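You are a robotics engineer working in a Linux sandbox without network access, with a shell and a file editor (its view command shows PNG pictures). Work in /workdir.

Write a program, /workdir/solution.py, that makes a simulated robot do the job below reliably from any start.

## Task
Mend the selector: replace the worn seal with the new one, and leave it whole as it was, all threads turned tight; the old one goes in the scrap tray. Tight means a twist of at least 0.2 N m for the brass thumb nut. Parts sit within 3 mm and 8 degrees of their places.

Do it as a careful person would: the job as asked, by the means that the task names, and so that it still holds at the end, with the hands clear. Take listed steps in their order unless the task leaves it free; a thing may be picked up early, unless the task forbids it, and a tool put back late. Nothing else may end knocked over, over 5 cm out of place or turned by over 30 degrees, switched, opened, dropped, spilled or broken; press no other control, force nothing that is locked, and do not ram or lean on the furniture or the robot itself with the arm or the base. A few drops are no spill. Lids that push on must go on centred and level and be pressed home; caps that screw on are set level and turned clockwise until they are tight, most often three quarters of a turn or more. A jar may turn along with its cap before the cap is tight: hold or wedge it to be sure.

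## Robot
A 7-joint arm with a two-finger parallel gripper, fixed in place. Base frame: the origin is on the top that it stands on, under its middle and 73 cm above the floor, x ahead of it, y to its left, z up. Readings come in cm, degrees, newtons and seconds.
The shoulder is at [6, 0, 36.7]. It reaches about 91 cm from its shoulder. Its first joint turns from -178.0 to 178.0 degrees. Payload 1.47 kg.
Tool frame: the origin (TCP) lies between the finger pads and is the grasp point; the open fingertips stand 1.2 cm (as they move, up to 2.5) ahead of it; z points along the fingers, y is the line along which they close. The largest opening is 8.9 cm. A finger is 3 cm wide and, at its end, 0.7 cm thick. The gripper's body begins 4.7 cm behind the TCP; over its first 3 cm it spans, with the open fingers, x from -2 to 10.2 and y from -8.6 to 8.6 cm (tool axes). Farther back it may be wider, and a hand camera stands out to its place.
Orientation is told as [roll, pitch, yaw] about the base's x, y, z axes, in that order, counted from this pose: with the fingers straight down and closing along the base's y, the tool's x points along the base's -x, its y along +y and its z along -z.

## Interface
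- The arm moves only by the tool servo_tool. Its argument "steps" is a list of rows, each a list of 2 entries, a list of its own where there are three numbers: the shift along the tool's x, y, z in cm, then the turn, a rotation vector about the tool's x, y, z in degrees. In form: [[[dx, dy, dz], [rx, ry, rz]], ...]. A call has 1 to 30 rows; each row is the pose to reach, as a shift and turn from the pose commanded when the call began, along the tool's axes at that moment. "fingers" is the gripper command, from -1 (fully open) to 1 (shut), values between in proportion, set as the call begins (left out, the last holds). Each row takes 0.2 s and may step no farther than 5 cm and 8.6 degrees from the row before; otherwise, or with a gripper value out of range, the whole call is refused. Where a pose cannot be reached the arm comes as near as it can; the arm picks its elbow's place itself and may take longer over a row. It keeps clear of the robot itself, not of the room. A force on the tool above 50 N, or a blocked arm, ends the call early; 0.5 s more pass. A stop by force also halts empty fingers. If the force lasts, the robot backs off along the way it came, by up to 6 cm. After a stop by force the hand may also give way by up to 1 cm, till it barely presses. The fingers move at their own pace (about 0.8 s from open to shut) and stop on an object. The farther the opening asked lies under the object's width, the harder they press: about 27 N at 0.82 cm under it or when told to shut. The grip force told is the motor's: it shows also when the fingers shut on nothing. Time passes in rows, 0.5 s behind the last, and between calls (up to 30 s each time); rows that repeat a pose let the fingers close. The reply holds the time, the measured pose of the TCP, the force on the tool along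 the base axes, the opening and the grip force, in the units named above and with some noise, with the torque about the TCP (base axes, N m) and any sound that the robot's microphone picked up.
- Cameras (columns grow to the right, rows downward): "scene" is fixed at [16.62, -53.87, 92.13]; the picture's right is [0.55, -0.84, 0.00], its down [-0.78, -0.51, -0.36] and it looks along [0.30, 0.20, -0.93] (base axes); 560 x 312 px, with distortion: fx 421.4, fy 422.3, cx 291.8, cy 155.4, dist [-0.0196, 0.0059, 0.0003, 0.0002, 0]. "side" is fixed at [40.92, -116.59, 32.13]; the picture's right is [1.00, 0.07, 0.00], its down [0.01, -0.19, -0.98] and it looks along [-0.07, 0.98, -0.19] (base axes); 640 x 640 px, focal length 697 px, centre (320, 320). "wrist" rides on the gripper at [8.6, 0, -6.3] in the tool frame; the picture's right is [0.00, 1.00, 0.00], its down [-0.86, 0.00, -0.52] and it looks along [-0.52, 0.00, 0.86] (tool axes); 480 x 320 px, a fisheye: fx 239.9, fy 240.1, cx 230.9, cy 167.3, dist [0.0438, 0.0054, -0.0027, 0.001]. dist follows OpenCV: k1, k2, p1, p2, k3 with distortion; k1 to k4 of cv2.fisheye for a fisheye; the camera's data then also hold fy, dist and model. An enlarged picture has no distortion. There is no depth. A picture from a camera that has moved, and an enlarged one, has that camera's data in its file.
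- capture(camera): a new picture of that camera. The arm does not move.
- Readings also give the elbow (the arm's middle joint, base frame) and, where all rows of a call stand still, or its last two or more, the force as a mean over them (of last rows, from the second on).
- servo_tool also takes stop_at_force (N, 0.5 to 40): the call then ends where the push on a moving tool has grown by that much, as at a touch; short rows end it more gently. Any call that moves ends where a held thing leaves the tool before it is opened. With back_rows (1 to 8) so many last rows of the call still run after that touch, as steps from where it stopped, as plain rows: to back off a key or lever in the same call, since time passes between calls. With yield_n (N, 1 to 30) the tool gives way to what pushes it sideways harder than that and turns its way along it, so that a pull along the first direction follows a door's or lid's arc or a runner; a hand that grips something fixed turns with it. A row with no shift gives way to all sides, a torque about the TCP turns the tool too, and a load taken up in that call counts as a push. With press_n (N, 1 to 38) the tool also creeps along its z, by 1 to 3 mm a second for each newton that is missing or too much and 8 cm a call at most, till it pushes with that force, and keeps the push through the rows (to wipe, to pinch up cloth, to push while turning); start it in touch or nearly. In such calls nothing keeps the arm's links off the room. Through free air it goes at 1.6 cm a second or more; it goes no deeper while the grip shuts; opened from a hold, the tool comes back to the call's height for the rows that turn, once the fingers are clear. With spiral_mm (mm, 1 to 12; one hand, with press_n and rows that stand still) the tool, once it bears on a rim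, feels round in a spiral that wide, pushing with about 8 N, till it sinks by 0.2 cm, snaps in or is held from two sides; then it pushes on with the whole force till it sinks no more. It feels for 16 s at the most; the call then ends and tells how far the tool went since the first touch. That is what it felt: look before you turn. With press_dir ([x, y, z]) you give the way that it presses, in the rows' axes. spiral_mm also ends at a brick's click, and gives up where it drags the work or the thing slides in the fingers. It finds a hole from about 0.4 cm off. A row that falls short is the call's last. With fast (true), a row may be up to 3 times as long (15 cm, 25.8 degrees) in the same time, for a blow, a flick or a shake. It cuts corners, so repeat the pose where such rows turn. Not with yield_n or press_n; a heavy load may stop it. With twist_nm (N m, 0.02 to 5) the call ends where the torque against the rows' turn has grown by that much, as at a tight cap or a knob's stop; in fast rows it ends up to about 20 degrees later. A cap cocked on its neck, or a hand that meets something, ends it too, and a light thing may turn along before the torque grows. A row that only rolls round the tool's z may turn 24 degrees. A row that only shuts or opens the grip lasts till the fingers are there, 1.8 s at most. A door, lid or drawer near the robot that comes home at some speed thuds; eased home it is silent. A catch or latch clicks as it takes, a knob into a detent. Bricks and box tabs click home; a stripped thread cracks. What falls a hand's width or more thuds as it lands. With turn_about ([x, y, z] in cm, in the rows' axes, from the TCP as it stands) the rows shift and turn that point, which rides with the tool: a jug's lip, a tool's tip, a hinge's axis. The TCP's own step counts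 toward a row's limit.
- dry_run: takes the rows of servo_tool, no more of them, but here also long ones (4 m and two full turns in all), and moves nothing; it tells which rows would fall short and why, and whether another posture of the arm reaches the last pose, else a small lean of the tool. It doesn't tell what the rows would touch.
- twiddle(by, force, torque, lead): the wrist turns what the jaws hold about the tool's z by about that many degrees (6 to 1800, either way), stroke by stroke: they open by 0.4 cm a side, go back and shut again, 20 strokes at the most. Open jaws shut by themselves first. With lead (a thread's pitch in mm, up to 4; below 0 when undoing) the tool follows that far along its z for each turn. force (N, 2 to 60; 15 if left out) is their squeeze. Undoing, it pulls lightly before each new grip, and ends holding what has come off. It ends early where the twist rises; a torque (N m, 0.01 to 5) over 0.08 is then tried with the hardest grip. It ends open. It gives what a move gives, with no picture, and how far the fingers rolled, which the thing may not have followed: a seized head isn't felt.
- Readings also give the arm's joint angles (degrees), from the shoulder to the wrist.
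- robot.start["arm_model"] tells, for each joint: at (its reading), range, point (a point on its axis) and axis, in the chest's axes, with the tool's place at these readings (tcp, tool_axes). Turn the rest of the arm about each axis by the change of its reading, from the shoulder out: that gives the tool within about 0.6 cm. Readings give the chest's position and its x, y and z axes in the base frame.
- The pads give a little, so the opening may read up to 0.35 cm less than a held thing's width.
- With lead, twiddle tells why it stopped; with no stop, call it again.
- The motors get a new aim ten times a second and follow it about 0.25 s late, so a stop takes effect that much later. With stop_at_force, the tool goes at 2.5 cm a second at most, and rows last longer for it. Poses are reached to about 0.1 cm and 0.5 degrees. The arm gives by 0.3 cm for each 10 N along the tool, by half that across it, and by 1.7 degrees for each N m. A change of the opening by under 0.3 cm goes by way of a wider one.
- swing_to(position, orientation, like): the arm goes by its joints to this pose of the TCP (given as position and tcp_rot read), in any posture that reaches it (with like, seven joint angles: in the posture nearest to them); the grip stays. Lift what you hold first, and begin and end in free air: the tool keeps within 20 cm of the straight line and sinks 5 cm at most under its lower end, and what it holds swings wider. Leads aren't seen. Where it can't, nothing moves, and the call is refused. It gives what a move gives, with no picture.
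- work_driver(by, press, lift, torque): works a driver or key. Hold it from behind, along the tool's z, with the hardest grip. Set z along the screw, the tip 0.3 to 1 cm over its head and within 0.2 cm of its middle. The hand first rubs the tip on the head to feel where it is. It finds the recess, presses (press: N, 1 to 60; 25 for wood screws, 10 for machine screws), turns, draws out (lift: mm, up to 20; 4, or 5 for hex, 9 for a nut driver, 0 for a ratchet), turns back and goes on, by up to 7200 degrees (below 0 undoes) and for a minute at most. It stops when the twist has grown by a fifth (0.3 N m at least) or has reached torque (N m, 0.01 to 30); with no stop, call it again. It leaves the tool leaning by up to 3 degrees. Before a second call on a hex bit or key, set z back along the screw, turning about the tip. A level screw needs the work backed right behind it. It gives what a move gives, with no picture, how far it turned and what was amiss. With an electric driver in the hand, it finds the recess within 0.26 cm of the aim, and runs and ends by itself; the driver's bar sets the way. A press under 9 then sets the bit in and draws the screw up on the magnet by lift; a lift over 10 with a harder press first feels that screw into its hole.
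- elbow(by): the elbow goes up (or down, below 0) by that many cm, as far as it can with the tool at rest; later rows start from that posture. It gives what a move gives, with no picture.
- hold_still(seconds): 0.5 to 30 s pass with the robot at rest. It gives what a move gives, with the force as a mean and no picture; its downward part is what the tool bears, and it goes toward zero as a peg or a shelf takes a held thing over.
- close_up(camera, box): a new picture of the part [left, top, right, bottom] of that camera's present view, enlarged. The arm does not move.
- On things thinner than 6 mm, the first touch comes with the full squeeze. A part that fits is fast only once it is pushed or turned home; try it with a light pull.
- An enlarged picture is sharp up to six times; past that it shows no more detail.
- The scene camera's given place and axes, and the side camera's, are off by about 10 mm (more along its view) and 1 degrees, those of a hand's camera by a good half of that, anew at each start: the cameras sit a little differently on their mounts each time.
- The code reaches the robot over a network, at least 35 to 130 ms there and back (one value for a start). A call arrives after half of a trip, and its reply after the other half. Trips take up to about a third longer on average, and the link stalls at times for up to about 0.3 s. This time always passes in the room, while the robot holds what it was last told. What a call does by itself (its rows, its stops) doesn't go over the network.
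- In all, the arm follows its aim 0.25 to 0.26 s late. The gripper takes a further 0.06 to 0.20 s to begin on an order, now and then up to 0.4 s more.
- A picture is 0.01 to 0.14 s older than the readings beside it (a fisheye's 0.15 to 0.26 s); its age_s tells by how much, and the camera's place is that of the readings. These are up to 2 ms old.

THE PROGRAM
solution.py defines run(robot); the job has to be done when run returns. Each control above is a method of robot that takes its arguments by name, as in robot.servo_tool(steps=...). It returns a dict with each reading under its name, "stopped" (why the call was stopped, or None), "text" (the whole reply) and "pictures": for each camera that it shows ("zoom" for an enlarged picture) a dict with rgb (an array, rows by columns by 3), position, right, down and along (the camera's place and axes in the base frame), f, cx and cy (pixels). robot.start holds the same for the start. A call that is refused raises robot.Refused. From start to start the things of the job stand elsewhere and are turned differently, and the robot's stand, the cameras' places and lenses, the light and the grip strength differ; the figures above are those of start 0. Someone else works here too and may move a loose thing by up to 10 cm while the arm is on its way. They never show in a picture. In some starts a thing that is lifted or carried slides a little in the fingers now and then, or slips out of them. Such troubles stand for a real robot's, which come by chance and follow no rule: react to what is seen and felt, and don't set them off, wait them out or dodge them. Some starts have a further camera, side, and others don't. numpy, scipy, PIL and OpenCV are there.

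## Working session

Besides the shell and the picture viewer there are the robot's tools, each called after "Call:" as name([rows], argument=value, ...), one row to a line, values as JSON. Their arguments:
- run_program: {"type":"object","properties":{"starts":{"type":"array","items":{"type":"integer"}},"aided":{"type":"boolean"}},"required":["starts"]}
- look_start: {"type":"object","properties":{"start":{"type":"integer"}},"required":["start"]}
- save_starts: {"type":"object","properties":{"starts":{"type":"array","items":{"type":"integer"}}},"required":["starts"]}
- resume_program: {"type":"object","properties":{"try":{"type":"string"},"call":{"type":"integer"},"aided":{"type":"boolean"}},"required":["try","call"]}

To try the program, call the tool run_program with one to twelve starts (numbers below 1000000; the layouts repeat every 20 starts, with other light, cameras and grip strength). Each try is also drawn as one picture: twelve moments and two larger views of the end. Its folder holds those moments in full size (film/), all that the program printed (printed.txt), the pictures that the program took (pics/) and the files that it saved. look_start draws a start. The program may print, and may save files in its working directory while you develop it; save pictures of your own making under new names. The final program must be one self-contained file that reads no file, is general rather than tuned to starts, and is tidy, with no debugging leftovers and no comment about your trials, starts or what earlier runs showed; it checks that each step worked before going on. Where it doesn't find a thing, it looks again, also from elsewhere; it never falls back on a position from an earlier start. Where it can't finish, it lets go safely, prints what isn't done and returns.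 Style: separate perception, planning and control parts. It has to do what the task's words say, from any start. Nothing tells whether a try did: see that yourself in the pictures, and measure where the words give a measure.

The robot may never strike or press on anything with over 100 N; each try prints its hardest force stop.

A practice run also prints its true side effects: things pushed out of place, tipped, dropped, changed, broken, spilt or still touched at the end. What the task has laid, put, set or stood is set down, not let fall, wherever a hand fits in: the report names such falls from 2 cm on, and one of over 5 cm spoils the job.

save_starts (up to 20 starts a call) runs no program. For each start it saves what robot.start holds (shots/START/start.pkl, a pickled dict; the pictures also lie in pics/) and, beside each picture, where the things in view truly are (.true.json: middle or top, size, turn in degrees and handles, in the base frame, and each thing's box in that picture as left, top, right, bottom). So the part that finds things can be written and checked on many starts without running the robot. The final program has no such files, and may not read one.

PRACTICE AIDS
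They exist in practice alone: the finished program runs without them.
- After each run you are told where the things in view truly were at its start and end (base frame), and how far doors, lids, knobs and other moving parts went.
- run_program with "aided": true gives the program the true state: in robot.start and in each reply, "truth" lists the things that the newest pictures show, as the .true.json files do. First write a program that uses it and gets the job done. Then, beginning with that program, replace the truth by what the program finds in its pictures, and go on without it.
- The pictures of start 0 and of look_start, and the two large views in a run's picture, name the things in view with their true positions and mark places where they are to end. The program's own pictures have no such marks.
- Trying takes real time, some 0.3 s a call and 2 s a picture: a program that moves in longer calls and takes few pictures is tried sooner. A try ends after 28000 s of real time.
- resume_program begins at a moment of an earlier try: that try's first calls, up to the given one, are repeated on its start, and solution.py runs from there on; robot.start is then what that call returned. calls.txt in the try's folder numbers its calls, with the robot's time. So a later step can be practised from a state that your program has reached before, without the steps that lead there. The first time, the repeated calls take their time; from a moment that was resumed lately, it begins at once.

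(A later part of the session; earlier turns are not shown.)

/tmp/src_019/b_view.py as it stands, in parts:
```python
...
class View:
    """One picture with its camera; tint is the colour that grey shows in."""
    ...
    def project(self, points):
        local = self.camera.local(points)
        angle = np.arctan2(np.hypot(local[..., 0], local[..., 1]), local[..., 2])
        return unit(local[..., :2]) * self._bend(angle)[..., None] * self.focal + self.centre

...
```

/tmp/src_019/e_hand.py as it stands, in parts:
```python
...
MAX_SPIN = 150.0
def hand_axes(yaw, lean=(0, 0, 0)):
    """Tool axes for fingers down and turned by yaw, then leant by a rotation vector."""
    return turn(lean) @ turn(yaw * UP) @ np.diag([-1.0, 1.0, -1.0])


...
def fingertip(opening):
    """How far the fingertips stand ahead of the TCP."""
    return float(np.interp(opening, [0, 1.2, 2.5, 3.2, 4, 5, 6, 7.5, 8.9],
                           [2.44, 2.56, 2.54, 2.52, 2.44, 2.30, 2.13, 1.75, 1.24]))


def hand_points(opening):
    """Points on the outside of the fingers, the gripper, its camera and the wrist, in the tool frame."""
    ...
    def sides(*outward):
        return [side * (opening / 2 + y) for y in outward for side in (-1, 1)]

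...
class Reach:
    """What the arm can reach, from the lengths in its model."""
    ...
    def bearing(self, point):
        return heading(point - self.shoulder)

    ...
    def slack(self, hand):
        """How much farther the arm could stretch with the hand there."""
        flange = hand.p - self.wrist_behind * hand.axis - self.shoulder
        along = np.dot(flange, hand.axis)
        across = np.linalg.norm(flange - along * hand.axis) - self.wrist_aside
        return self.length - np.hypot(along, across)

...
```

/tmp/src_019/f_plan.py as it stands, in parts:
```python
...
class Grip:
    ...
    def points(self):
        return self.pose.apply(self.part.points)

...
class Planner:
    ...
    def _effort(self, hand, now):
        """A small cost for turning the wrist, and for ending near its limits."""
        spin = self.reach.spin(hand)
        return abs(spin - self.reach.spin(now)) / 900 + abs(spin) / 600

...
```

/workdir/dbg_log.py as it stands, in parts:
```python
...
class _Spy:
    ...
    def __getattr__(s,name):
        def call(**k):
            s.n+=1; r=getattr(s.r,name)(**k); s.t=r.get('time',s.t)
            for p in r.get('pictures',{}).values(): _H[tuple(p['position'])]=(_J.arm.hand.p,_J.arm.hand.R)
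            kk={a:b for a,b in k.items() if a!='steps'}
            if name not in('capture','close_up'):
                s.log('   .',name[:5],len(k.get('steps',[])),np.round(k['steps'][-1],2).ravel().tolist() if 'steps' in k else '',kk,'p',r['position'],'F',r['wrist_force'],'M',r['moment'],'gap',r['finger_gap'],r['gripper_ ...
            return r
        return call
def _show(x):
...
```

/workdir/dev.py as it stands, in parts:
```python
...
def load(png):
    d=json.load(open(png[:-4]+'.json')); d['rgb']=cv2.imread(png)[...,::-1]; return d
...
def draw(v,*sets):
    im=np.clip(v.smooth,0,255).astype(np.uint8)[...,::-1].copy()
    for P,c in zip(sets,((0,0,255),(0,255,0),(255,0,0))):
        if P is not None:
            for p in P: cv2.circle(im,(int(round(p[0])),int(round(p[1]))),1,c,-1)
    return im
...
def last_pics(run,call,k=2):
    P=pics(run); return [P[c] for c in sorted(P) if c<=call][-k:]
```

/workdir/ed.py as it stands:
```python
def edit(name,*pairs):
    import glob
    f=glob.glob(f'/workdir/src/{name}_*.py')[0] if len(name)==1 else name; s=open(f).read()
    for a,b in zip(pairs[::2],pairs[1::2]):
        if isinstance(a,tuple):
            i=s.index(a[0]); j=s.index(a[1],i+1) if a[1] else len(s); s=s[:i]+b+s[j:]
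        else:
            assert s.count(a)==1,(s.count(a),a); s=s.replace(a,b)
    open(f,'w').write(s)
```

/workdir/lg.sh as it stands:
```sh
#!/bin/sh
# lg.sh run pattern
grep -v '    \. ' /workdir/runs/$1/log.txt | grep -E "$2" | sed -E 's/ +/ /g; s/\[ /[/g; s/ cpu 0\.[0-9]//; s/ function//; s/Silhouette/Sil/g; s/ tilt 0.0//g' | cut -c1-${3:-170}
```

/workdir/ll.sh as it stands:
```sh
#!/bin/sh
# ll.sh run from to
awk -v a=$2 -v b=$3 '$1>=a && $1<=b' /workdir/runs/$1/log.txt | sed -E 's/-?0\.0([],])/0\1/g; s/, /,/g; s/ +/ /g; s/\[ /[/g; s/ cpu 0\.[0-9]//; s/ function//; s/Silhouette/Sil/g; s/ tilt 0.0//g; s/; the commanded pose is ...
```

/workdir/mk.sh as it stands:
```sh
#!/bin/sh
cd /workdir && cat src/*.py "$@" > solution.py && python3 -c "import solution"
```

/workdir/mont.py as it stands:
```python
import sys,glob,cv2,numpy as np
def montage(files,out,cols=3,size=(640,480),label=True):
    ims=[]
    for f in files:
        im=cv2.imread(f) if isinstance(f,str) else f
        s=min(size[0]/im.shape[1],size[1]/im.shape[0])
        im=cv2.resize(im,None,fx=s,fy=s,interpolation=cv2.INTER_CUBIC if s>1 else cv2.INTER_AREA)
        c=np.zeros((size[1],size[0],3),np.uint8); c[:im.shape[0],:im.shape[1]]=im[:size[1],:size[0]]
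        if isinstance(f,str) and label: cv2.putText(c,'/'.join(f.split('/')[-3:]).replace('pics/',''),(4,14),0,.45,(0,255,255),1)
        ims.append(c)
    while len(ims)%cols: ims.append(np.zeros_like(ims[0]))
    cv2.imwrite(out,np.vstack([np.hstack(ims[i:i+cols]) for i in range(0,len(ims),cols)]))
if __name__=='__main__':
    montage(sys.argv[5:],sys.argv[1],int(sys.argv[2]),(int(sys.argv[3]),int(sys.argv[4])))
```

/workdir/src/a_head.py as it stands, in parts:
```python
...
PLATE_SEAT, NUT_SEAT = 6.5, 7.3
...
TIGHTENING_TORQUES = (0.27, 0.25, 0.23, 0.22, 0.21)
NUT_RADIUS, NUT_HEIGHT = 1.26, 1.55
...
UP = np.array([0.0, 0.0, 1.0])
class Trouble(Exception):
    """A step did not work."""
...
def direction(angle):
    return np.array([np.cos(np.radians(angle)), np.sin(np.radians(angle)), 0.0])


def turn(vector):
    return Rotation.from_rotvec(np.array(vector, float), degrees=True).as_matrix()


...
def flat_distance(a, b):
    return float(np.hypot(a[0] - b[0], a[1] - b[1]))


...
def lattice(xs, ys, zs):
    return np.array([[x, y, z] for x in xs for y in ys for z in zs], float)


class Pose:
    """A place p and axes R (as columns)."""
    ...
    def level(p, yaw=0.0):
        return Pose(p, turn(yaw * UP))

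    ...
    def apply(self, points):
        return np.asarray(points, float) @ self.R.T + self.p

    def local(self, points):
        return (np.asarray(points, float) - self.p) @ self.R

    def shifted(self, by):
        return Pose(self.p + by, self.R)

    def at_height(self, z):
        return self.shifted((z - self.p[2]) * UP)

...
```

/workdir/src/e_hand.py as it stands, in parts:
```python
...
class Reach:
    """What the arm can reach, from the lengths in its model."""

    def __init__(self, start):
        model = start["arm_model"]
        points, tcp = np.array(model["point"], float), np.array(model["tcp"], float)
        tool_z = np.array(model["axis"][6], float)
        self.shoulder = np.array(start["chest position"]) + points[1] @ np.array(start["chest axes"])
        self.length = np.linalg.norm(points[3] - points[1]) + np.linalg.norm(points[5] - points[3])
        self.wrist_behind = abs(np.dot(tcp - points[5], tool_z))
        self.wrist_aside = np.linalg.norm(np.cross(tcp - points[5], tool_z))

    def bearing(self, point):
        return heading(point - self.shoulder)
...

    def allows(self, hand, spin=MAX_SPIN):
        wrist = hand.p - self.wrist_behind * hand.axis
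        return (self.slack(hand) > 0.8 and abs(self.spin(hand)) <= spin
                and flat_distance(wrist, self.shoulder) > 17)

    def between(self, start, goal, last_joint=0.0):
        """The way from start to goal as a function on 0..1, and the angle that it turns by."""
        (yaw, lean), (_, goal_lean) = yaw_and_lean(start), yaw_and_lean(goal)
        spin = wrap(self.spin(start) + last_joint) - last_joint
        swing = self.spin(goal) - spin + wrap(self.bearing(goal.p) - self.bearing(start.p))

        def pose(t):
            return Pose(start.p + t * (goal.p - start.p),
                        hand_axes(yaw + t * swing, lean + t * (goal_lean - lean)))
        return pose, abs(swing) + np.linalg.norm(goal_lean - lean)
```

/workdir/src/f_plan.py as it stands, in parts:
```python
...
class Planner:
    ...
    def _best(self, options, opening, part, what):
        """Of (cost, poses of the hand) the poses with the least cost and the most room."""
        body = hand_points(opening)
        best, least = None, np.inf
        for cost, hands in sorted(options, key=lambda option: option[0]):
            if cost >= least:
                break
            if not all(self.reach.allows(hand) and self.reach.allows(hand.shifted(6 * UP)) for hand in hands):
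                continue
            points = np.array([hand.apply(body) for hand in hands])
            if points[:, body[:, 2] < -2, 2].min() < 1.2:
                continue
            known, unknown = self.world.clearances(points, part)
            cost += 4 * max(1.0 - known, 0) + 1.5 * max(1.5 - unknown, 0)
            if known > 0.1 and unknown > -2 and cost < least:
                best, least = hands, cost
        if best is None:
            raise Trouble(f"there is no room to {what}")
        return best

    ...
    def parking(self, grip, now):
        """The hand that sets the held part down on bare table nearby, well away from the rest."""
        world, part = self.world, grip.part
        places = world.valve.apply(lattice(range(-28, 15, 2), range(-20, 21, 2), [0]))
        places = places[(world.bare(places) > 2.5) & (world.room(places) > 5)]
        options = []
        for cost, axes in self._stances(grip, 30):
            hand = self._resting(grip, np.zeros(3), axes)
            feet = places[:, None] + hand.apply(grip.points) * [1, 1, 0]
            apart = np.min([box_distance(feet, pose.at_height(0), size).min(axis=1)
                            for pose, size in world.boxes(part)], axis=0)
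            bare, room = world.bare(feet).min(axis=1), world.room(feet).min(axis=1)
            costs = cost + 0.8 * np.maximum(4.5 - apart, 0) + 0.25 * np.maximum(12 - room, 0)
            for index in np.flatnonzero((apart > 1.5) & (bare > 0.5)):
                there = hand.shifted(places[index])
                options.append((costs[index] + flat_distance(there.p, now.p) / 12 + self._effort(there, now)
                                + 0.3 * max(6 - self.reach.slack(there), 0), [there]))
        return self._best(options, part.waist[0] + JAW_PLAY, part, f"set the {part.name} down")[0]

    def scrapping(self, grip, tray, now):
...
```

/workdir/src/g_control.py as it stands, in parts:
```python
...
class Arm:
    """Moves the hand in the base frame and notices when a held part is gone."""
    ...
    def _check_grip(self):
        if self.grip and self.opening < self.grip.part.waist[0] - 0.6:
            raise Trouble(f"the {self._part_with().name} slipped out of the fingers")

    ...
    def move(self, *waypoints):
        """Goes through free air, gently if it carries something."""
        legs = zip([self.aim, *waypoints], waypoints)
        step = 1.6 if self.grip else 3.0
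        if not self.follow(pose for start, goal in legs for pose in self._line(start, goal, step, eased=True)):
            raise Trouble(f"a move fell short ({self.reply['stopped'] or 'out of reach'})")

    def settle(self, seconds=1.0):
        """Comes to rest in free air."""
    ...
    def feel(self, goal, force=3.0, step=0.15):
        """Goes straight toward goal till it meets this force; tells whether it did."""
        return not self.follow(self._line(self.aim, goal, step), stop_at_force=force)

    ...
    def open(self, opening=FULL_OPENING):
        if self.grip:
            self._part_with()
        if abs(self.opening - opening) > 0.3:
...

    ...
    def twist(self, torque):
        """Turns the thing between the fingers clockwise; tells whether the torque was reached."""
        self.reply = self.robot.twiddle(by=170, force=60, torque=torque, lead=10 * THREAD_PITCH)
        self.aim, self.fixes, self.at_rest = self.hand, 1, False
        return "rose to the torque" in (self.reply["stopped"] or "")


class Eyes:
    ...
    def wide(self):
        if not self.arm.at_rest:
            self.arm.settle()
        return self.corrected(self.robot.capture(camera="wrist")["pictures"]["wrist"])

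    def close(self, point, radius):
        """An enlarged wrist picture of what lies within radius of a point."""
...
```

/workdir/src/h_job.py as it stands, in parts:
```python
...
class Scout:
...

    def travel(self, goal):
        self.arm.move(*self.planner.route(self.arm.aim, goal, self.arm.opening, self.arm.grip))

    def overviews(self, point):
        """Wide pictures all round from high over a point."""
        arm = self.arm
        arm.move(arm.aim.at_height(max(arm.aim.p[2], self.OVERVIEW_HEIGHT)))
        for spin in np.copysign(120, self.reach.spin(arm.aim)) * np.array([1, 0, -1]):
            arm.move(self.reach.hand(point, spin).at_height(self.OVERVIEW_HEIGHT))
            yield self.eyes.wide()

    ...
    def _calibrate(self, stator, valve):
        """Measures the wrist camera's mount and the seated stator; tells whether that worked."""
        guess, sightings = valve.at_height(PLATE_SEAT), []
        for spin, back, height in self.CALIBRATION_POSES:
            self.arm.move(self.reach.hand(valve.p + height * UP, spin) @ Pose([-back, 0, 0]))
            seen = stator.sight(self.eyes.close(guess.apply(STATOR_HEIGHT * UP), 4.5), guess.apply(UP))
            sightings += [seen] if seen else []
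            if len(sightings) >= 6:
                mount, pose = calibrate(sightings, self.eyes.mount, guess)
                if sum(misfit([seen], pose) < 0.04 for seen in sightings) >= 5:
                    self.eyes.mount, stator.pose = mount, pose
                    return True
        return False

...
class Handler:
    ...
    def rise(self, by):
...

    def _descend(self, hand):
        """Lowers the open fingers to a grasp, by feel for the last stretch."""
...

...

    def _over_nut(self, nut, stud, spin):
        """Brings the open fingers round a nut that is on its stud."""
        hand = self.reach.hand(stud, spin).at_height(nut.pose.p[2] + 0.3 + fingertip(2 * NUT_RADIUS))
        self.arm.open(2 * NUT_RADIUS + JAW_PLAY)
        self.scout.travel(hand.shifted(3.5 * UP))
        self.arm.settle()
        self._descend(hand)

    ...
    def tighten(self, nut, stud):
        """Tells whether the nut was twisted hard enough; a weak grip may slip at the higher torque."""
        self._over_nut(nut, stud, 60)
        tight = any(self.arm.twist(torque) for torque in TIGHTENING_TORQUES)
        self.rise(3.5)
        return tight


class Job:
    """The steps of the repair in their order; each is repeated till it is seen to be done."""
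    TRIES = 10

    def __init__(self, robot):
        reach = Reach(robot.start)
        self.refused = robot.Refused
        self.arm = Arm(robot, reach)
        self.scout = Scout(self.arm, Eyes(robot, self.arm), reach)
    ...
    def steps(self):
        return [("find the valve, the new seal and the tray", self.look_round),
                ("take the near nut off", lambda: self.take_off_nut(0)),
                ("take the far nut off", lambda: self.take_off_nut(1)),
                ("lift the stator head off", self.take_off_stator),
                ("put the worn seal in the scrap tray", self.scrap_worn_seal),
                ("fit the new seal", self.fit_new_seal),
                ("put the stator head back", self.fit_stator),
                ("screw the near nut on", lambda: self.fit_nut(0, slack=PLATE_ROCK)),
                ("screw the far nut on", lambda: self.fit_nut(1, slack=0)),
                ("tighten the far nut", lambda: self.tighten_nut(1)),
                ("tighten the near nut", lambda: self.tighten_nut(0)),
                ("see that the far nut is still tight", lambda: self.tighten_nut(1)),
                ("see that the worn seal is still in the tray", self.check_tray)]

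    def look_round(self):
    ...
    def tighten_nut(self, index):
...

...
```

```bash
cd /workdir && for r in 019_start2 019_start3 019_start4 019_start23 030_start0 030_start9; do echo $r $(grep -m1 "fingers': 1.0" runs/$r/log.txt | sed -E 's/.*gap [0-9.]+ ([0-9.]+).*/\1/'); grep twidd runs/$r/log.txt | sed -E "s/^ *[0-9]+ +([0-9]+).*'torque': ([0-9.]+).* p \[.*, ([0-9.]+)\] F.* gap [0-9.]+ [0-9.]+ j7 ([-0-9.]+) (.{0,3}).*/t\1 \2 z\3 \5/" | tr '\n' '|'; echo; done; for r in 020 021 022 023 024; do echo == $r; cat runs/${r}_start4/printed.txt | cut -c1-260 | head -14; done
```

```text
019_start2 27.7
t913 0.27 z10.12  |t926 0.25 z10.1 the|t950 0.27 z10.27  |t963 0.25 z10.25 the|
019_start3 25.0
t888 0.27 z9.98  |t901 0.25 z9.91 the|t924 0.27 z10.16  |t939 0.25 z10.16 the|
019_start4 21.6
t994 0.27 z10.0  |t1015 0.25 z9.88  |t1030 0.23 z9.85 the|t1061 0.27 z10.13  |t1081 0.25 z10.17  |t1121 0.23 z10.2 the|
019_start23 28.2
t949 0.27 z10.16 the|t975 0.27 z10.3 the|
030_start0 27.3
t906 0.27 z10.13  |t920 0.25 z10.12 the|t947 0.27 z10.16 the|t969 0.27 z10.19 the|
030_start9 27.3
t868 0.27 z10.03  |t881 0.25 z9.93 the|t905 0.27 z10.16 the|t927 0.27 z10.05 the|
== 020
time: 986.0
position: [40.8, -31.62, 10.07]
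tcp_rot: [-0.1, 0.1, -162.1]
wrist_force: [-0.5, 0.0, 0.4]
mean force: [-0.08, 0.21, 0.1]
moment: [0.01, -0.04, 0.03]
finger_gap: 2.53
gripper_force: 22.3
joint angles: [-9.5, 28.1, -31.4, 127.2, 28.5, 31.4, -80.6]
elbow: [23.2, -5.58, 60.48]
joints allow a turn about the tool's z of: [280.0, -160.0]
chest position: [0.01, -0.0, 36.69]
chest axes: [[1.0, 0.0, 0.0], [0.0, 1.0, 0.0], [0.0, 0.0, 1.0]]
0 [(8.0, 116.0)] 0.03 [0.02, -0.04, 0.01] [-0.5, 0.0, 0.4] 2.53
== 021
0.08 [116.0] -0.09 -80.3 stopped in row 2: the torque g
0.1 [117.0] -0.09 -80.1 stopped in row 2: the torque g
0.12 [117.0] -0.08 -79.7 stopped in row 2: the torque g
0.14 [117.0] -0.06 -79.8 stopped in row 2: the torque g
0.16 [116.0] -0.06 -78.2 stopped in row 3: the torque g
0.18 [114.0] -0.15 -74.6 stopped in row 3: the torque g
0.2 [113.0] -0.1 -75.5 stopped in row 3: the torque g
0.22 [112.0] -0.09 -71.8 stopped in row 3: the torque g
0.24 [111.0] -0.12 -71.5 stopped in row 3: the torque g
0.26 [111.0] -0.1 -68.7 stopped in row 4: the torque g
0.28 [109.0] 0.13 -36.7 
0.3 [107.0] 0.08 -34.0 
-0.08 [107.0] 0.09 -74.7 stopped in row 2: the torque g
-0.1 [107.0] 0.17 -80.8 stopped in row 2: the torque g
== 022
undo [175.0] 0.01 -131.8 
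0.04 [171.0] 0.04 -83.8 the twist at the wrist rose to
0.06 [150.0] 0.0 -64.4 the twist at the wrist rose to
0.08 [143.0] 0.0 -72.5 the twist at the wrist rose to
0.1 [138.0] -0.02 -75.2 the twist at the wrist rose to
0.13 [134.0] 0.04 -70.5 the twist at the wrist rose to
0.16 [124.0] 0.0 -60.2 the twist at the wrist rose to
0.18 [113.0] -0.02 -71.0 the twist at the wrist rose to
0.2 [112.0] 0.01 -68.9 the twist at the wrist rose to
0.21 [112.0] -0.01 -65.9 the twist at the wrist rose to
0.22 [111.0] 0.01 -66.5 the twist at the wrist rose to
0.23 [105.0] 0.01 13.2 
time: 1182.5
position: [40.83, -31.68, 9.75]
== 023
undo [15.0] -0.03 42.0 
0.04 [13.0] 0.03 99.7 the twist at the wrist rose to
0.06 [-13.0] 0.02 125.3 the twist at the wrist rose to
0.08 [-38.0] 0.0 123.6 the twist at the wrist rose to
0.1 [-61.0] -0.01 121.4 the twist at the wrist rose to
0.13 [-66.0] 0.02 105.4 the twist at the wrist rose to
0.16 [-67.0] 0.0 107.6 the twist at the wrist rose to
0.18 [-69.0] 0.01 109.0 the twist at the wrist rose to
0.2 [-81.0] -0.01 121.6 the twist at the wrist rose to
0.21 [-90.0] 0.01 153.8 the twist at the wrist rose to
0.22 [-91.0] 0.02 94.2 the twist at the wrist rose to
0.23 [-93.0] 0.01 140.9 
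time: 372.6
position: [40.81, -31.6, 9.84]
== 024
undo near [(40.8, 8.1, -44.0), (49.0, 8.1, -68.0)] -0.03 
(1, 0.12) [(40.8, 8.1, -44.0), (49.0, 8.1, 91.0)] 0.06 
(1, 0.16) [(40.8, 8.1, -44.0), (49.0, 8.1, 94.0)] -0.05 stopped in row 3: the torque g
(1, 0.2) [(40.8, 8.1, -44.0), (49.0, 8.1, 91.0)] -0.08 stopped in row 3: the torque g
(1, 0.24) [(40.8, 8.1, -44.0), (49.0, 8.1, 94.0)] -0.02 stopped in row 5: the torque g
(0, 0.12) [(40.8, 8.1, -91.0), (49.0, 8.1, 94.0)] -0.04 stopped in row 8: the torque g
(0, 0.16) [(40.8, 8.1, -110.0), (49.0, 8.1, 94.0)] -0.1 stopped in row 4: the torque g
(0, 0.2) [(40.8, 8.1, -132.0), (49.0, 8.1, 94.0)] -0.12 stopped in row 7: the torque g
(0, 0.24) [(40.8, 8.1, -138.0), (49.0, 8.1, 94.0)] -0.07 stopped in row 2: the torque g
(1, 'slip') [(40.8, 8.1, -138.0), (49.0, 8.1, 91.0)] 0.27 
(0, 'slip') [(40.8, 8.1, -141.0), (49.0, 8.1, 91.0)] 0.12 
(1, 'slip') [(40.8, 8.1, -141.0), (49.0, 8.1, 90.0)] 0.19 
(0, 'slip') [(40.8, 8.1, -142.0), (49.0, 8.1, 90.0)] 0.06 
(1, -0.14) [(40.8, 8.1, -142.0), (49.0, 8.1, 90.0)] 0.11 stopped in row 4: the torque g
```

```bash
cd /workdir && cat > /tmp/e.py <<'E'
import sys; sys.path.insert(0,'/workdir')
from ed import edit
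edit('e','''    """What the arm can reach, from the lengths in its model."""
''','''    """What the arm can reach, from the lengths in its model and the poses that it fell short of."""
    FOLDED = 21.0           # the wrist comes no nearer to the first joint's axis
''',
'''np.cross(tcp - points[5], tool_z))
''','''np.cross(tcp - points[5], tool_z))
        self.missed = []
''',
("    def allows(self","    def between"),'''    def elbow_room(self, hand):
        """How much farther the arm could fold with the hand there."""
        return flat_distance(hand.p - self.wrist_behind * hand.axis, self.shoulder) - self.FOLDED

    def allows(self, hand):
        spin = self.spin(hand)
        missed = any(np.linalg.norm(hand.p - pose.p) < 4 and abs(spin - self.spin(pose)) < 25
                     for pose in self.missed)
        return self.slack(hand) > 0.8 and self.elbow_room(hand) > 0 and abs(spin) <= MAX_SPIN and not missed

''')
edit('f','''            cost += 4 * max(1.0 - known, 0) + 1.5 * max(1.5 - unknown, 0)
''','''            cramp = max(7 - min(map(self.reach.elbow_room, hands)), 0)
            cost += 4 * max(1.0 - known, 0) + 1.5 * max(1.5 - unknown, 0) + 0.6 * cramp
''',
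'''            costs = cost + 0.8 * np.maximum(4.5 - apart, 0) + 0.25 * np.maximum(12 - room, 0)
            for index in np.flatnonzero((apart > 1.5) & (bare > 0.5)):
                there = hand.shifted(places[index])
                options.append((costs[index] + flat_distance(there.p, now.p) / 12 + self._effort(there, now)
                                + 0.3 * max(6 - self.reach.slack(there), 0), [there]))
''','''            costs = cost + 0.8 * np.maximum(4.5 - apart, 0) + 0.25 * np.maximum(12 - room, 0)
            for index in np.flatnonzero((apart > 1.5) & (bare > 0.5)):
                there = hand.shifted(places[index])
                strain = max(6 - self.reach.slack(there), 10 - self.reach.elbow_room(there), 0)
                way = flat_distance(there.p, now.p) / 12 + self._effort(there, now)
                options.append((costs[index] + way + 0.3 * strain, [there]))
''')
edit('g','''            raise Trouble(f"a move fell short ({self.reply['stopped'] or 'out of reach'})")
''','''            self.reach.missed.append(waypoints[-1])
            raise Trouble(f"a move fell short ({self.reply['stopped'] or 'out of reach'})")

    def _note(self, reply):
        """Takes the reply of a call that moves the arm in its own way."""
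        self.reply = reply
        self.aim, self.fixes, self.at_rest = self.hand, 1, False
        self._check_grip()

    def raise_elbow(self):
        """Brings the elbow up again if it has drifted aside."""
        aside = direction(self.reach.bearing(self.aim.p) + 90)
        if abs(np.dot(self.reply["elbow"] - self.reach.shoulder, aside)) > 13:
            self._note(self.robot.elbow(by=30))
''',
('''        self.reply = self.robot.twiddle(''','''        return "rose to'''),'''        self._note(self.robot.twiddle(by=120, force=60, torque=torque, lead=0.1))
''',
'''"""Turns the thing between the fingers clockwise; tells whether the torque was reached."""''',
'''"""Turns a nut that is nearly home, and so hardly sinks; tells whether the torque was reached."""''')
edit('h','''    def travel(self, goal):
''','''    def travel(self, goal):
        self.arm.raise_elbow()
''','''self.OVERVIEW_HEIGHT)))
        for spin in''','''self.OVERVIEW_HEIGHT)))
        arm.raise_elbow()
        for spin in''',
'''            self.arm.move(self.reach.hand(valve.p + height * UP, spin) @ Pose([-back, 0, 0]))
''','''            self.arm.raise_elbow()
            self.arm.move(self.reach.hand(valve.p + height * UP, spin) @ Pose([-back, 0, 0]))
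''',
("    def _over_nut(","        self.arm.open(2 * NUT"),'''    def _over_nut(self, nut, stud, spin):
        """Brings the open fingers round a nut that is on its stud, clear of the plate; gives that pose."""
        height = max(nut.pose.p[2], NUT_SEAT) + 0.35 + fingertip(2 * NUT_RADIUS)
        hand = self.reach.hand(stud, spin).at_height(height)
''','''        self.arm.settle()
        self._descend(hand)
''','''        self.arm.settle()
        self._descend(hand)
        return hand
''',
("        self._over_nut(nut, stud, 60)","class Job"),'''        hand = self._over_nut(nut, stud, 60)
        for torque in TIGHTENING_TORQUES:
            tight = self.arm.twist(torque)
            if tight:
                break
            self.arm.move(hand)
        self.rise(3.5)
        return tight


''',
'''                ("see that the far nut is still tight", lambda: self.tighten_nut(1)),
''','''                ("see that the far nut is still tight", lambda: self.tighten_nut(1)),
                ("see that the near nut is still tight", lambda: self.tighten_nut(0)),
''')
edit('/workdir/dbg_log.py',"or '')\n            return r","or '','J',np.round(r['joint angles'][:4]).astype(int).tolist(),'E',round(r['elbow'][2]))\n            return r")
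E
python3 /tmp/e.py && ./mk.sh dbg_log.py
```

```text
(no output)
```

Call:
run_program(starts=[6,11,12,13,14,16])

```text
start 6: the program ran to its end; ended at 1026 s after 610 calls; force stops 0; side effects: none; picture: runs/034_start6/film.png
truly, at the start (base frame, cm): new seal middle [24.9, -21.8, 0.6], turned 58.0 degrees; stator head middle [41.4, -25.1, 8.0], turned -45.0 degrees; brass thumb nut middle [37.3, -21.0, 8.1], turned -45.0 degrees; brass thumb nut middle [45.5, -29.2, 8.1], turned -45.0 degrees; worn seal middle [41.4, -25.1, 5.9], turned -45.0 degrees; scrap tray top [58.7, -36.2, 0.4], turned -55.0 degrees; leaflet middle [56.7, -8.3, 13.3], turned -48.0 degrees
truly, at the end (base frame, cm): new seal middle [41.4, -25.1, 5.9], turned 134.0 degrees; stator head middle [41.3, -25.1, 8.0], turned -46.0 degrees; brass thumb nut middle [37.3, -21.0, 8.1], turned 81.0 degrees; brass thumb nut middle [45.5, -29.2, 8.1], turned 77.0 degrees; worn seal middle [58.7, -36.3, 1.0], turned 11.0 degrees; scrap tray top [58.7, -36.3, 0.4], turned -55.0 degrees; scrap tray middle [58.7, -36.3, 1.4], turned -55.0 degrees; leaflet middle [56.7, -8.3, 13.3], turned -48.0 degrees

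start 11: the program ran to its end; ended at 1149 s after 715 calls; force stops 0; side effects: none; picture: runs/034_start11/film.png
truly, at the start (base frame, cm): new seal middle [47.8, 45.6, 0.6], turned 89.0 degrees; stator head middle [35.7, 52.0, 8.0], turned 45.0 degrees; brass thumb nut middle [31.6, 47.9, 8.1], turned 45.0 degrees; brass thumb nut middle [39.8, 56.1, 8.1], turned 45.0 degrees; worn seal middle [35.7, 52.0, 5.9], turned 45.0 degrees; scrap tray top [50.6, 64.9, 0.4], turned -34.0 degrees; leaflet middle [17.3, 69.7, 13.3], turned 52.0 degrees; scrap tray middle [50.6, 64.9, 1.4], turned -34.0 degrees
truly, at the end (base frame, cm): new seal middle [35.7, 52.0, 5.9], turned -135.0 degrees; stator head middle [35.7, 52.0, 8.0], turned 46.0 degrees; brass thumb nut middle [31.6, 47.9, 8.1], turned 157.0 degrees; brass thumb nut middle [47.0, 51.8, 0.8], turned 73.0 degrees; worn seal middle [50.7, 65.0, 1.0], turned 63.0 degrees; scrap tray top [50.6, 64.9, 0.4], turned -34.0 degrees; scrap tray middle [50.6, 64.9, 1.4], turned -34.0 degrees; leaflet middle [17.3, 69.7, 13.3], turned 52.0 degrees
Trouble: the new seal is not where it was seen.
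Trouble: the stator head slipped out of the fingers.
Trouble: the fingers met something.
Trouble: the fingers met something.
Trouble: the fingers met something.
Trouble: the fingers met something.
Trouble: the fingers met something.
Trouble: the fingers met something.
Trouble: the fingers met something.
Trouble: the fingers met something.
Trouble: the fingers met something.
Trouble: the fingers met something.
Stopped: 10 tries with the far nut failed. Not done: screw the far nut on; tighten the far nut; tighten the near nut; see that the far nut is still tight; see that the near nut is still tight; see that the worn seal is still in the tray.

start 12: the program ran to its end; ended at 1051 s after 602 calls; force stops 0; side effects: none; picture: runs/034_start12/film.png
truly, at the start (base frame, cm): new seal middle [16.3, -25.8, 0.6], turned -172.0 degrees; stator head middle [34.3, -25.1, 8.0], turned -45.0 degrees; brass thumb nut middle [30.2, -21.0, 8.1], turned -45.0 degrees; brass thumb nut middle [38.4, -29.2, 8.1], turned -45.0 degrees; worn seal middle [34.3, -25.1, 5.9], turned -45.0 degrees; scrap tray top [45.0, -38.9, 0.4], turned 75.0 degrees; leaflet middle [59.2, -3.3, 13.3], turned -55.0 degrees
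truly, at the end (base frame, cm): new seal middle [34.3, -25.1, 5.9], turned 135.0 degrees; stator head middle [34.3, -25.1, 8.0], turned -46.0 degrees; brass thumb nut middle [30.2, -21.0, 8.1], turned 41.0 degrees; brass thumb nut middle [38.4, -29.2, 8.1], turned 97.0 degrees; worn seal middle [45.1, -38.9, 1.0], turned -52.0 degrees; scrap tray top [45.0, -38.9, 0.4], turned 75.0 degrees; scrap tray middle [45.0, -38.9, 1.4], turned 75.0 degrees; leaflet middle [59.2, -3.3, 13.3], turned -55.0 degrees

start 13: the program ran to its end; ended at 1249 s after 593 calls; force stops 0; side effects: none; picture: runs/034_start13/film.png
truly, at the start (base frame, cm): new seal middle [42.5, -39.5, 0.6], turned 74.0 degrees; stator head middle [44.9, -28.6, 8.0], turned -45.0 degrees; brass thumb nut middle [40.8, -24.5, 8.1], turned -45.0 degrees; brass thumb nut middle [49.0, -32.7, 8.1], turned -45.0 degrees; scrap tray top [53.8, -42.4, 0.4], turned 40.0 degrees
truly, at the end (base frame, cm): new seal middle [44.9, -28.7, 5.9], turned 135.0 degrees; stator head middle [44.9, -28.6, 8.0], turned -46.0 degrees; brass thumb nut middle [40.8, -24.5, 8.1], turned 73.0 degrees; brass thumb nut middle [49.0, -32.7, 8.1], turned 91.0 degrees; worn seal middle [53.8, -42.4, 1.0], turned -40.0 degrees; scrap tray top [53.8, -42.4, 0.4], turned 40.0 degrees; scrap tray middle [53.8, -42.4, 1.4], turned 40.0 degrees; leaflet middle [71.0, -10.9, 13.3], turned -25.0 degrees

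start 14: the program ran to its end; ended at 1314 s after 619 calls; force stops 0; side effects: none; picture: runs/034_start14/film.png
truly, at the start (base frame, cm): new seal middle [33.2, -24.4, 0.6], turned 48.0 degrees; stator head middle [44.9, -28.6, 8.0], turned -45.0 degrees; brass thumb nut middle [40.8, -24.5, 8.1], turned -45.0 degrees; brass thumb nut middle [49.0, -32.7, 8.1], turned -45.0 degrees; worn seal middle [44.9, -28.6, 5.9], turned -45.0 degrees; scrap tray top [54.1, -42.0, 0.4], turned 31.0 degrees
truly, at the end (base frame, cm): new seal middle [44.9, -28.6, 5.9], turned 135.0 degrees; stator head middle [44.9, -28.7, 8.0], turned -46.0 degrees; brass thumb nut middle [40.8, -24.5, 8.1], turned 72.0 degrees; brass thumb nut middle [49.0, -32.7, 8.1], turned 93.0 degrees; worn seal middle [54.3, -42.1, 1.0], turned -40.0 degrees; scrap tray top [54.1, -42.0, 0.4], turned 31.0 degrees; scrap tray middle [54.1, -42.0, 1.4], turned 31.0 degrees; leaflet middle [73.0, -11.5, 13.3], turned -40.0 degrees

start 16: the program ran to its end; ended at 1080 s after 601 calls; force stops 0; side effects: none; picture: runs/034_start16/film.png
truly, at the start (base frame, cm): new seal middle [42.1, -34.0, 0.6], turned 145.0 degrees; stator head middle [44.9, -28.6, 8.0], turned -45.0 degrees; brass thumb nut middle [40.8, -24.5, 8.1], turned -45.0 degrees; brass thumb nut middle [49.0, -32.7, 8.1], turned -45.0 degrees; worn seal middle [44.9, -28.6, 5.9], turned -45.0 degrees; scrap tray top [57.4, -45.2, 0.4], turned -10.0 degrees; leaflet middle [59.5, -9.9, 13.3], turned -49.0 degrees; scrap tray middle [57.4, -45.2, 1.4], turned -10.0 degrees
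truly, at the end (base frame, cm): new seal middle [44.9, -28.6, 5.9], turned 134.0 degrees; stator head middle [44.8, -28.6, 8.0], turned -45.0 degrees; brass thumb nut middle [40.8, -24.5, 8.1], turned 73.0 degrees; brass thumb nut middle [49.0, -32.7, 8.1], turned 76.0 degrees; worn seal middle [57.5, -45.3, 1.0], turned -70.0 degrees; scrap tray top [57.4, -45.2, 0.4], turned -10.0 degrees; scrap tray middle [57.4, -45.2, 1.4], turned -10.0 degrees; leaflet middle [59.5, -9.9, 13.3], turned -49.0 degrees
Trouble: the new seal is not where it was seen.
```

```bash
cd /workdir && python3 depth.py 034_start{6,12,13,14,16}; for s in 6 11 12 13 14 16; do echo -n "$s elbowcalls $(grep -c ' elbow 0' runs/034_start$s/log.txt) minE "; grep -oE ' E [0-9]+$' runs/034_start$s/log.txt | sort -k2 -n | head -1; done; ./lg.sh 034_start11 'far nut|RAISED|parking|new seal' 170 | head -30
```

```text
034_start6 depth ['0 (0.97, 49 px/cm)', '32 (0.98, 54 px/cm)'] grip 28.2 0.27 0.25* 0.27* 0.27* 0.27*
034_start12 depth ['34 (0.96, 50 px/cm)', '-3 (0.95, 57 px/cm)'] grip 28.1 0.27* 0.27 0.25* 0.27* 0.27*
034_start13 depth ['?', '-432 (0.38, 52 px/cm)'] grip 22.8 0.27 0.25 0.23 0.22 0.21* 0.27 0.25 0.23* 0.27 0.25 0.23* 0.27 0.25 0.23 0.22 0.21 0.27 0.25 0.23*
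034_start14 depth ['50 (0.99, 55 px/cm)', '-17 (0.98, 50 px/cm)'] grip 21.4 0.27 0.25 0.23 0.22* 0.27 0.25 0.23 0.22 0.21 0.27 0.25 0.23* 0.27 0.25 0.23* 0.27 0.25 0.23 0.22 0.21 0.27 0.25 0.23 0.22 0.21*
034_start16 depth ['57 (0.87, 49 px/cm)', '21 (1.00, 53 px/cm)'] grip 27.9 0.27 0.25* 0.27 0.25* 0.27* 0.27*
6 elbowcalls 3 minE  E 48
11 elbowcalls 0 minE  E 37
12 elbowcalls 1 minE  E 54
13 elbowcalls 0 minE  E 47
14 elbowcalls 1 minE  E 48
16 elbowcalls 0 minE  E 42
 37 52.8 _examine [new seal:P([4.043 -13.082 0.029] yaw 44.0) [47.574 45.999 0.6 ] -75] -> True
122 182.2 parking [Grip P([-5.806 -0.017 12.204] yaw 162.0 tilt 180.0)] -> P([-5.992 -10.004 2.822] yaw 0.0 tilt 179.9) spin -7 cpu 1.4
142 214.3 _examine [far nut:P([5.789 -0.006 7.273] yaw -44.3) [39.809 56.082 8.075] 0.024] -> True
213 329.4 confirm [far nut:P([5.826 -0.013 9.373] yaw -43.6)] -> True
215 331.2 unscrew [far nut:P([5.835 0.01 9.373] yaw -43.6) [39.809 56.082 0. ]] -> None
215 331.2 pick [far nut:P([5.835 0.01 9.373] yaw -43.6)] -> None
215 331.2 parking [Grip P([5.811 0.001 12.255] yaw 159.0 tilt 180.0)] -> P([7.987 -8.007 2.867] yaw 30.0 tilt 179.9) spin 23 cpu 1.3
228 354.2 _examine [far nut:P([7.87 -8.084 -0.006] yaw -42.5) [47.069 51.942 0.888] 23.142] -> True
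246 377.8 parking [Grip P([-0.003 -0.024 12.45 ] yaw 15.3 tilt 180.0)] -> P([-19.949 -6. 3.527] yaw -0.0 tilt 179.8) spin -15
298 456.8 _examine [new seal:P([4.036 -13.126 0.028] yaw 43.9) [47.79 45.57 0.629] -0.031] -> True
298 456.8 grasp [new seal:P([4.036 -13.126 0.028] yaw 43.9) P([5.061 -13.036 9.641] yaw 2.6 tilt 180.0)] -> P([4.036 -13.126 2.798] yaw 2.6 tilt 180.0) spin 0
302 461.6 confirm [new seal:P([4.036 -13.126 0.028] yaw 43.9)] -> False
302 461.6 pick RAISED Trouble('the new seal is not where it was seen')
310 472.4 _examine [new seal:P([1.232 -7.133 -0.03 ] yaw 43.8) [47.817 45.534 0.628] 0.012] -> True
310 472.4 grasp [new seal:P([1.232 -7.133 -0.03 ] yaw 43.8) P([5.023 -13.093 9.629] yaw 2.6 tilt 180.0)] -> P([1.232 -7.133 2.74 ] yaw -71.5 tilt 180.0) spin -80
314 478.9 confirm [new seal:P([1.225 -7.096 -0.002] yaw 44.0)] -> True
319 484.8 confirm [new seal:P([1.279 -7.085 -0.007] yaw 43.9)] -> True
322 488.9 pick [new seal:P([1.247 -7.096 -0.007] yaw 43.9)] -> None
335 511.2 _examine [new seal:P([0.004 -0.015 5.291] yaw -1.1) [35.705 51.966 5.893] 30.000] -> True
354 537.6 seat RAISED Trouble('the stator head slipped out of the fingers')
481 744.4 _examine [far nut:P([7.893 -8.063 0.032] yaw -42.5) [46.978 51.813 0.769] 29.536] -> True
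481 744.4 grasp [far nut:P([7.893 -8.063 0.032] yaw -42.5) P([8.661 -7.478 9.749] yaw 36.8 tilt 180.0)] -> P([7.893 -8.063 2.822] yaw 6.8 tilt 180.0) spin 0
485 750.0 confirm [far nut:P([7.882 -8.075 0.041] yaw -44.0)] -> True
487 753.4 pick RAISED Blocked('the fingers met something')
499 776.9 glance_round [far nut:P([7.882 -8.075 0.041] yaw -44.0)] -> None
506 787.2 _examine [far nut:P([7.877 -8.111 0.062] yaw -46.1) [46.98 51.827 0.816] -45.000] -> True
506 787.2 grasp [far nut:P([7.877 -8.111 0.062] yaw -46.1) P([8.663 -8.685 12.818] yaw -38.2 tilt 180.0)] -> P([7.877 -8.111 2.852] yaw 6.8 tilt 180.0) spin 0
510 792.9 confirm [far nut:P([7.908 -8.079 0.038] yaw -46.6)] -> True
512 796.2 pick RAISED Blocked('the fingers met something')
524 819.9 glance_round [far nut:P([7.908 -8.079 0.038] yaw -46.6)] -> None
```

```bash
cd /workdir && ./ll.sh 034_start11 482 488 260; ./ll.sh 034_start11 510 513 260; ./ll.sh 034_start11 216 221 260; python3 - <<'E'
from dev import *
run='034_start11'
ims=[cv2.imread(glob.glob(f'runs/{run}/pics/{n:03d}_*.png')[0]) for n in last_pics(run,485,2)+last_pics(run,499,2)]
cv2.imwrite('v/a.png',np.hstack([cv2.resize(i,(int(i.shape[1]*300/i.shape[0]),300)) for i in ims]))
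E
```

```text
482 746.3 . servo 1 [0,0,0,0,0,0] {'fingers': 0.14157303370786511} p [47.05,52.79,9.64] F [-0.1,0.1,-0.1] M [-0.02,0,-0.02] gap 3.77 0.0 j7 -13.7 J [32,61,32,70] E 47
483 748.5 . servo 8 [-0.97,0.01,3.43,-0.02,-0.03,29.96] p [47.09,51.85,6.39] F [0,-0.2,-0.7] M [-0.01,-0.01,0.03] gap 3.77 0.0 j7 14.0 J [35,62,25,72] E 46
484 750.0 . hold_ 0 {'seconds': 1.0} p [47.09,51.86,6.4] F [-0.5,0.7,-0.1] M [-0.01,0.01,0.01] gap 3.77 0.0 j7 14.0 J [35,62,25,72] E 46
485 750.0 fit d [-0.012 0.01 -0.009] rot [-0. -0.003 1.522] mis 0.017 chg 0.004
485 750.0 confirm [far nut:P([7.882 -8.075 0.041] yaw -44.0)] -> True
486 751.3 . servo 3 [-0.02,0,1.8,0.01,0,0.02] p [46.92,51.82,4.59] F [0.8,0.2,0.5] M [0.04,0,-0.03] gap 3.77 0.1 j7 14.3 J [35,64,25,71] E 46
487 753.4 . servo 7 [0,0,1.7,0,0,0] {'stop_at_force': 4.0} p [47.09,51.79,3.25] F [-0.7,0.1,-0.2] M [0.03,0.05,0.03] gap 3.77 0.0 j7 14.0 row 7: the force on the tool changed by as much as was asked; the commanded pose now lies on the row's line,as far along a
487 753.4 pick RAISED Blocked('the fingers met something')
488 755.6 . servo 8 [0,0,-3.5,0,0,0] {'stop_at_force': 20.0} p [46.99,51.81,6.79] F [0.8,0.6,0.3] M [0,0.03,0.02] gap 3.77 0.1 j7 13.9 J [35,61,25,72] E 47
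510 792.9 fit d [0.034 -0.029 0.024] rot [0.001 -0.002 0.529] mis 0.017 chg 0.012
510 792.9 confirm [far nut:P([7.908 -8.079 0.038] yaw -46.6)] -> True
511 794.1 . servo 3 [0.04,-0.03,1.82,0.02,0.01,-0.03] p [47.01,51.85,4.49] F [-0.1,-0.6,-0.1] M [-0.02,-0.01,0] gap 3.84 0.2 j7 16.6 J [33,65,29,71] E 45
512 796.2 . servo 7 [0,0,1.7,0,0,0] {'stop_at_force': 4.0} p [47.05,51.82,3.24] F [0,-1.7,1.6] M [0.07,0.08,0.05] gap 3.84 0.1 j7 16.4 row 7: the force on the tool changed by as much as was asked; the commanded pose now lies on the row's line,as far along as t
512 796.2 pick RAISED Blocked('the fingers met something')
513 798.4 . servo 8 [0,0,-3.5,0,0,0] {'stop_at_force': 20.0} p [47.01,51.81,6.83] F [-0.3,0.8,-0.7] M [0.02,0,0.02] gap 3.84 0.0 j7 16.3 J [33,62,29,72] E 47
216 338.9 . servo 28 [-4.9,-6.7,8.19,0.14,-0.04,128.99] p [46.97,51.82,4.01] F [0.1,-1.2,-0.7] M [-0.01,-0.01,-0.01] gap 2.53 27.3 j7 -16.3 J [44,62,11,72] E 46
217 340.4 . hold_ 0 {'seconds': 1.0} p [46.97,51.83,4.04] F [-0.1,-0.5,-0.9] M [0.01,0.02,-0.01] gap 2.53 27.8 j7 -16.3 J [44,62,11,72] E 46
218 340.4 check_grip [] -> True pose [0.02 0. 2.867] sl 0.1 yaw -157.5 shown [0.02 0. 2.864] sl 0.1 yaw -157.5
219 343.2 . servo 15 [0,0,2.1,0,0,0] {'stop_at_force': 3.0} p [47.07,51.93,2.98] F [-0.2,-0.2,1.0] M [-0.01,0.01,-0.03] gap 2.53 28.5 j7 -16.4 row 11: the force on the tool changed by as much as was asked; the commanded pose now lies on the row's line,as far a
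219 343.2 _touch_down [P([7.973 -8.015 2.863] yaw 30.0 tilt 179.9)] -> 0.117
220 344.3 . servo 1 [0,0,0,0,0,0] {'fingers': 0.14157303370786511} p [46.99,51.86,2.99] F [0,-0.7,-0.3] M [0.02,-0.03,0.01] gap 3.78 0.0 j7 -16.3 J [44,63,11,71] E 45
221 345.7 . servo 4 [-0.01,0,-3.5,0,0,0] p [46.94,52.04,6.55] F [0.1,0.9,-0.2] M [0,-0.02,-0.02] gap 3.78 0.0 j7 -16.3 J [44,59,12,72] E 48
221 345.7 park [] -> None cpu 1.5
```

View /workdir/v/a.png

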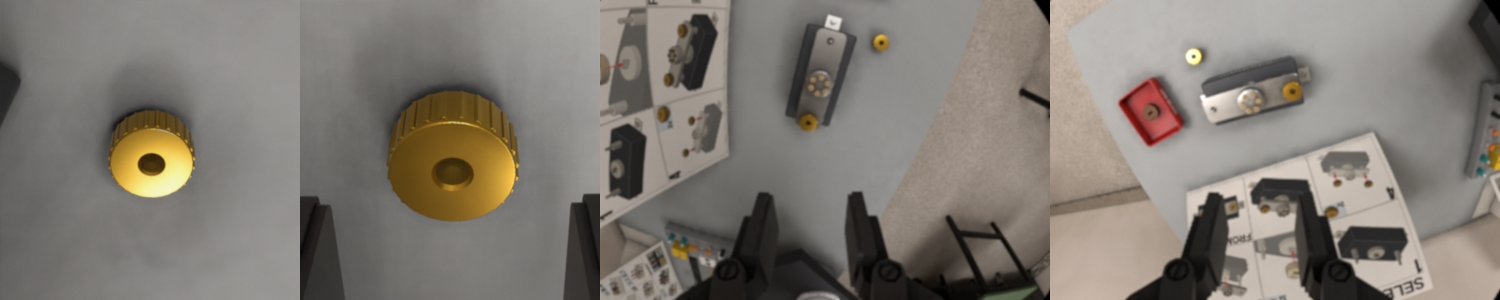

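```bash
cd /workdir && cat > dbg_t.py <<'E'

def run(robot):
    import pickle
    reach=Reach(robot.start); arm=Arm(robot,reach)
    valve=Pose.level([41.37,-32.18,0],-45); out=[]
    H=lambda y,z:Pose(valve.apply([3.2,y,z]),hand_axes(135))
    arm.move(H(-8,25))
    for gap in (3.8,4.9,8.9):
        arm.open(gap); row=[]
        for d in (1.6,2.2,2.8,3.2,3.6,3.9,4.2,4.5,4.8):
            y=-2-gap/2-d
            arm.move(H(y,9.5)); arm.settle(0.5); hit=arm.feel(H(y,fingertip(gap)+0.2),3.0,0.25); q=valve.local(arm.hand.p)
            row.append('%.2f:%s%.2f'%(-q[1]-2-gap/2,'' if hit else '>',7.3-q[2])); arm.move(H(y,9.5))
        print(gap,*row); arm.move(H(-8,20))
    for gap in (3.8,8.9):
        arm.open(gap); arm.move(Pose([35,-50,25],hand_axes(90+4))); arm.settle()
        v=View(robot.start['pictures']['side']); c=v.project(arm.hand.p+5*UP)
        p=robot.close_up(camera='side',box=[int(c[0]-120),int(c[1]-120),int(c[0]+120),int(c[1]+120)])['pictures']['zoom']; out.append((gap,arm.hand.p,arm.hand.R,{k:np.array(p[k]) for k in ('rgb','position','right','down','along','f','cx','cy')}))
    pickle.dump(out,open('hand.pkl','wb'))
E
./mk.sh dbg_t.py
```

```text
(no output)
```

Call:
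run_program(starts=[2], aided=true)

```text
start 2: the program ran to its end; ended at 268 s after 128 calls; force stops 0; side effects: none; picture: runs/035_start2/film.png
truly, at the start (base frame, cm): new seal middle [39.9, -16.3, 0.6], turned -136.0 degrees; stator head middle [41.4, -32.2, 8.0], turned -45.0 degrees; brass thumb nut middle [37.3, -28.1, 8.1], turned -45.0 degrees; brass thumb nut middle [45.5, -36.3, 8.1], turned -45.0 degrees; worn seal middle [41.4, -32.2, 5.9], turned -45.0 degrees; scrap tray top [57.5, -37.2, 0.4], turned -48.0 degrees; scrap tray middle [57.5, -37.2, 1.4], turned -48.0 degrees
truly, at the end (base frame, cm): new seal middle [39.9, -16.3, 0.6], turned -136.0 degrees; stator head middle [41.4, -32.2, 8.0], turned -45.0 degrees; brass thumb nut middle [37.3, -28.1, 8.1], turned -45.0 degrees; brass thumb nut middle [45.5, -36.3, 8.1], turned -45.0 degrees; worn seal middle [41.4, -32.1, 5.9], turned -45.0 degrees; scrap tray top [57.5, -37.2, 0.4], turned -48.0 degrees; scrap tray middle [57.5, -37.2, 1.4], turned -48.0 degrees
3.8 1.62:0.37 2.24:0.37 2.82:1.17 3.24:3.42 3.65:3.68 3.89:3.84 4.26:4.08 4.57:4.33 4.84:>4.52
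4.9 1.60:0.50 2.23:0.50 2.85:1.28 3.22:3.57 3.63:3.93 3.93:4.18 4.21:4.40 4.55:>4.68 4.78:>4.78
8.9 1.62:1.57 2.26:1.56 2.79:2.37 3.18:4.80 3.65:5.62 3.82:>5.91 4.23:>5.88 4.45:>5.93 4.81:>5.90
```

```bash
cd /workdir && cat > /tmp/e.py <<'E'
import sys; sys.path.insert(0,'/workdir')
from ed import edit
edit('e',("    return np.vstack([\n        lattice(across, sides(0, 0.7)","        lattice((-2, 0, 2)"),'''    swing = np.degrees(np.arccos((opening / 2 - 0.9) / 5.5)) - 50
    link = np.linspace((0, 3.9, 4.8), (0, 5.5, 1.6), 5) @ turn([-swing, 0, 0]) + (1.0, 3.5, -9.1)
    return np.vstack([
        *(link * (x, y, 1) for x in (-1, 1) for y in (-1, 1)),
        lattice(across, sides(0, 1.0), [tip]),
        lattice(across, sides(0, 1.6), [tip - 1, tip - 2.5, tip - 4]),
        lattice((-1, 1), sides(2.3), [tip - 5]),
''')
E
python3 /tmp/e.py; python3 - <<'E'
from dev import *
ims=[]
for gap,p,R,pic in pickle.load(open('runs/035_start2/hand.pkl','rb')):
    v=View(pic); P=Pose(p,R).apply(hand_points(gap)); ims.append(draw(v,v.project(P))[100:560])
cv2.imwrite('v/a.png',np.hstack(ims))
for gap in (3.8,4.9,8.9):
    L=hand_points(gap)[15:20]; print(gap,np.c_[L[:,1]-gap/2,-L[:,2]].round(2).tolist())
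E
```

```text
3.8 [[2.63, 3.0], [3.37, 3.5], [4.11, 4.0], [4.86, 4.5], [5.6, 5.0]]
4.9 [[2.7, 3.14], [3.39, 3.71], [4.07, 4.28], [4.76, 4.86], [5.45, 5.43]]
8.9 [[2.97, 4.31], [3.36, 5.12], [3.76, 5.92], [4.16, 6.72], [4.56, 7.52]]
```

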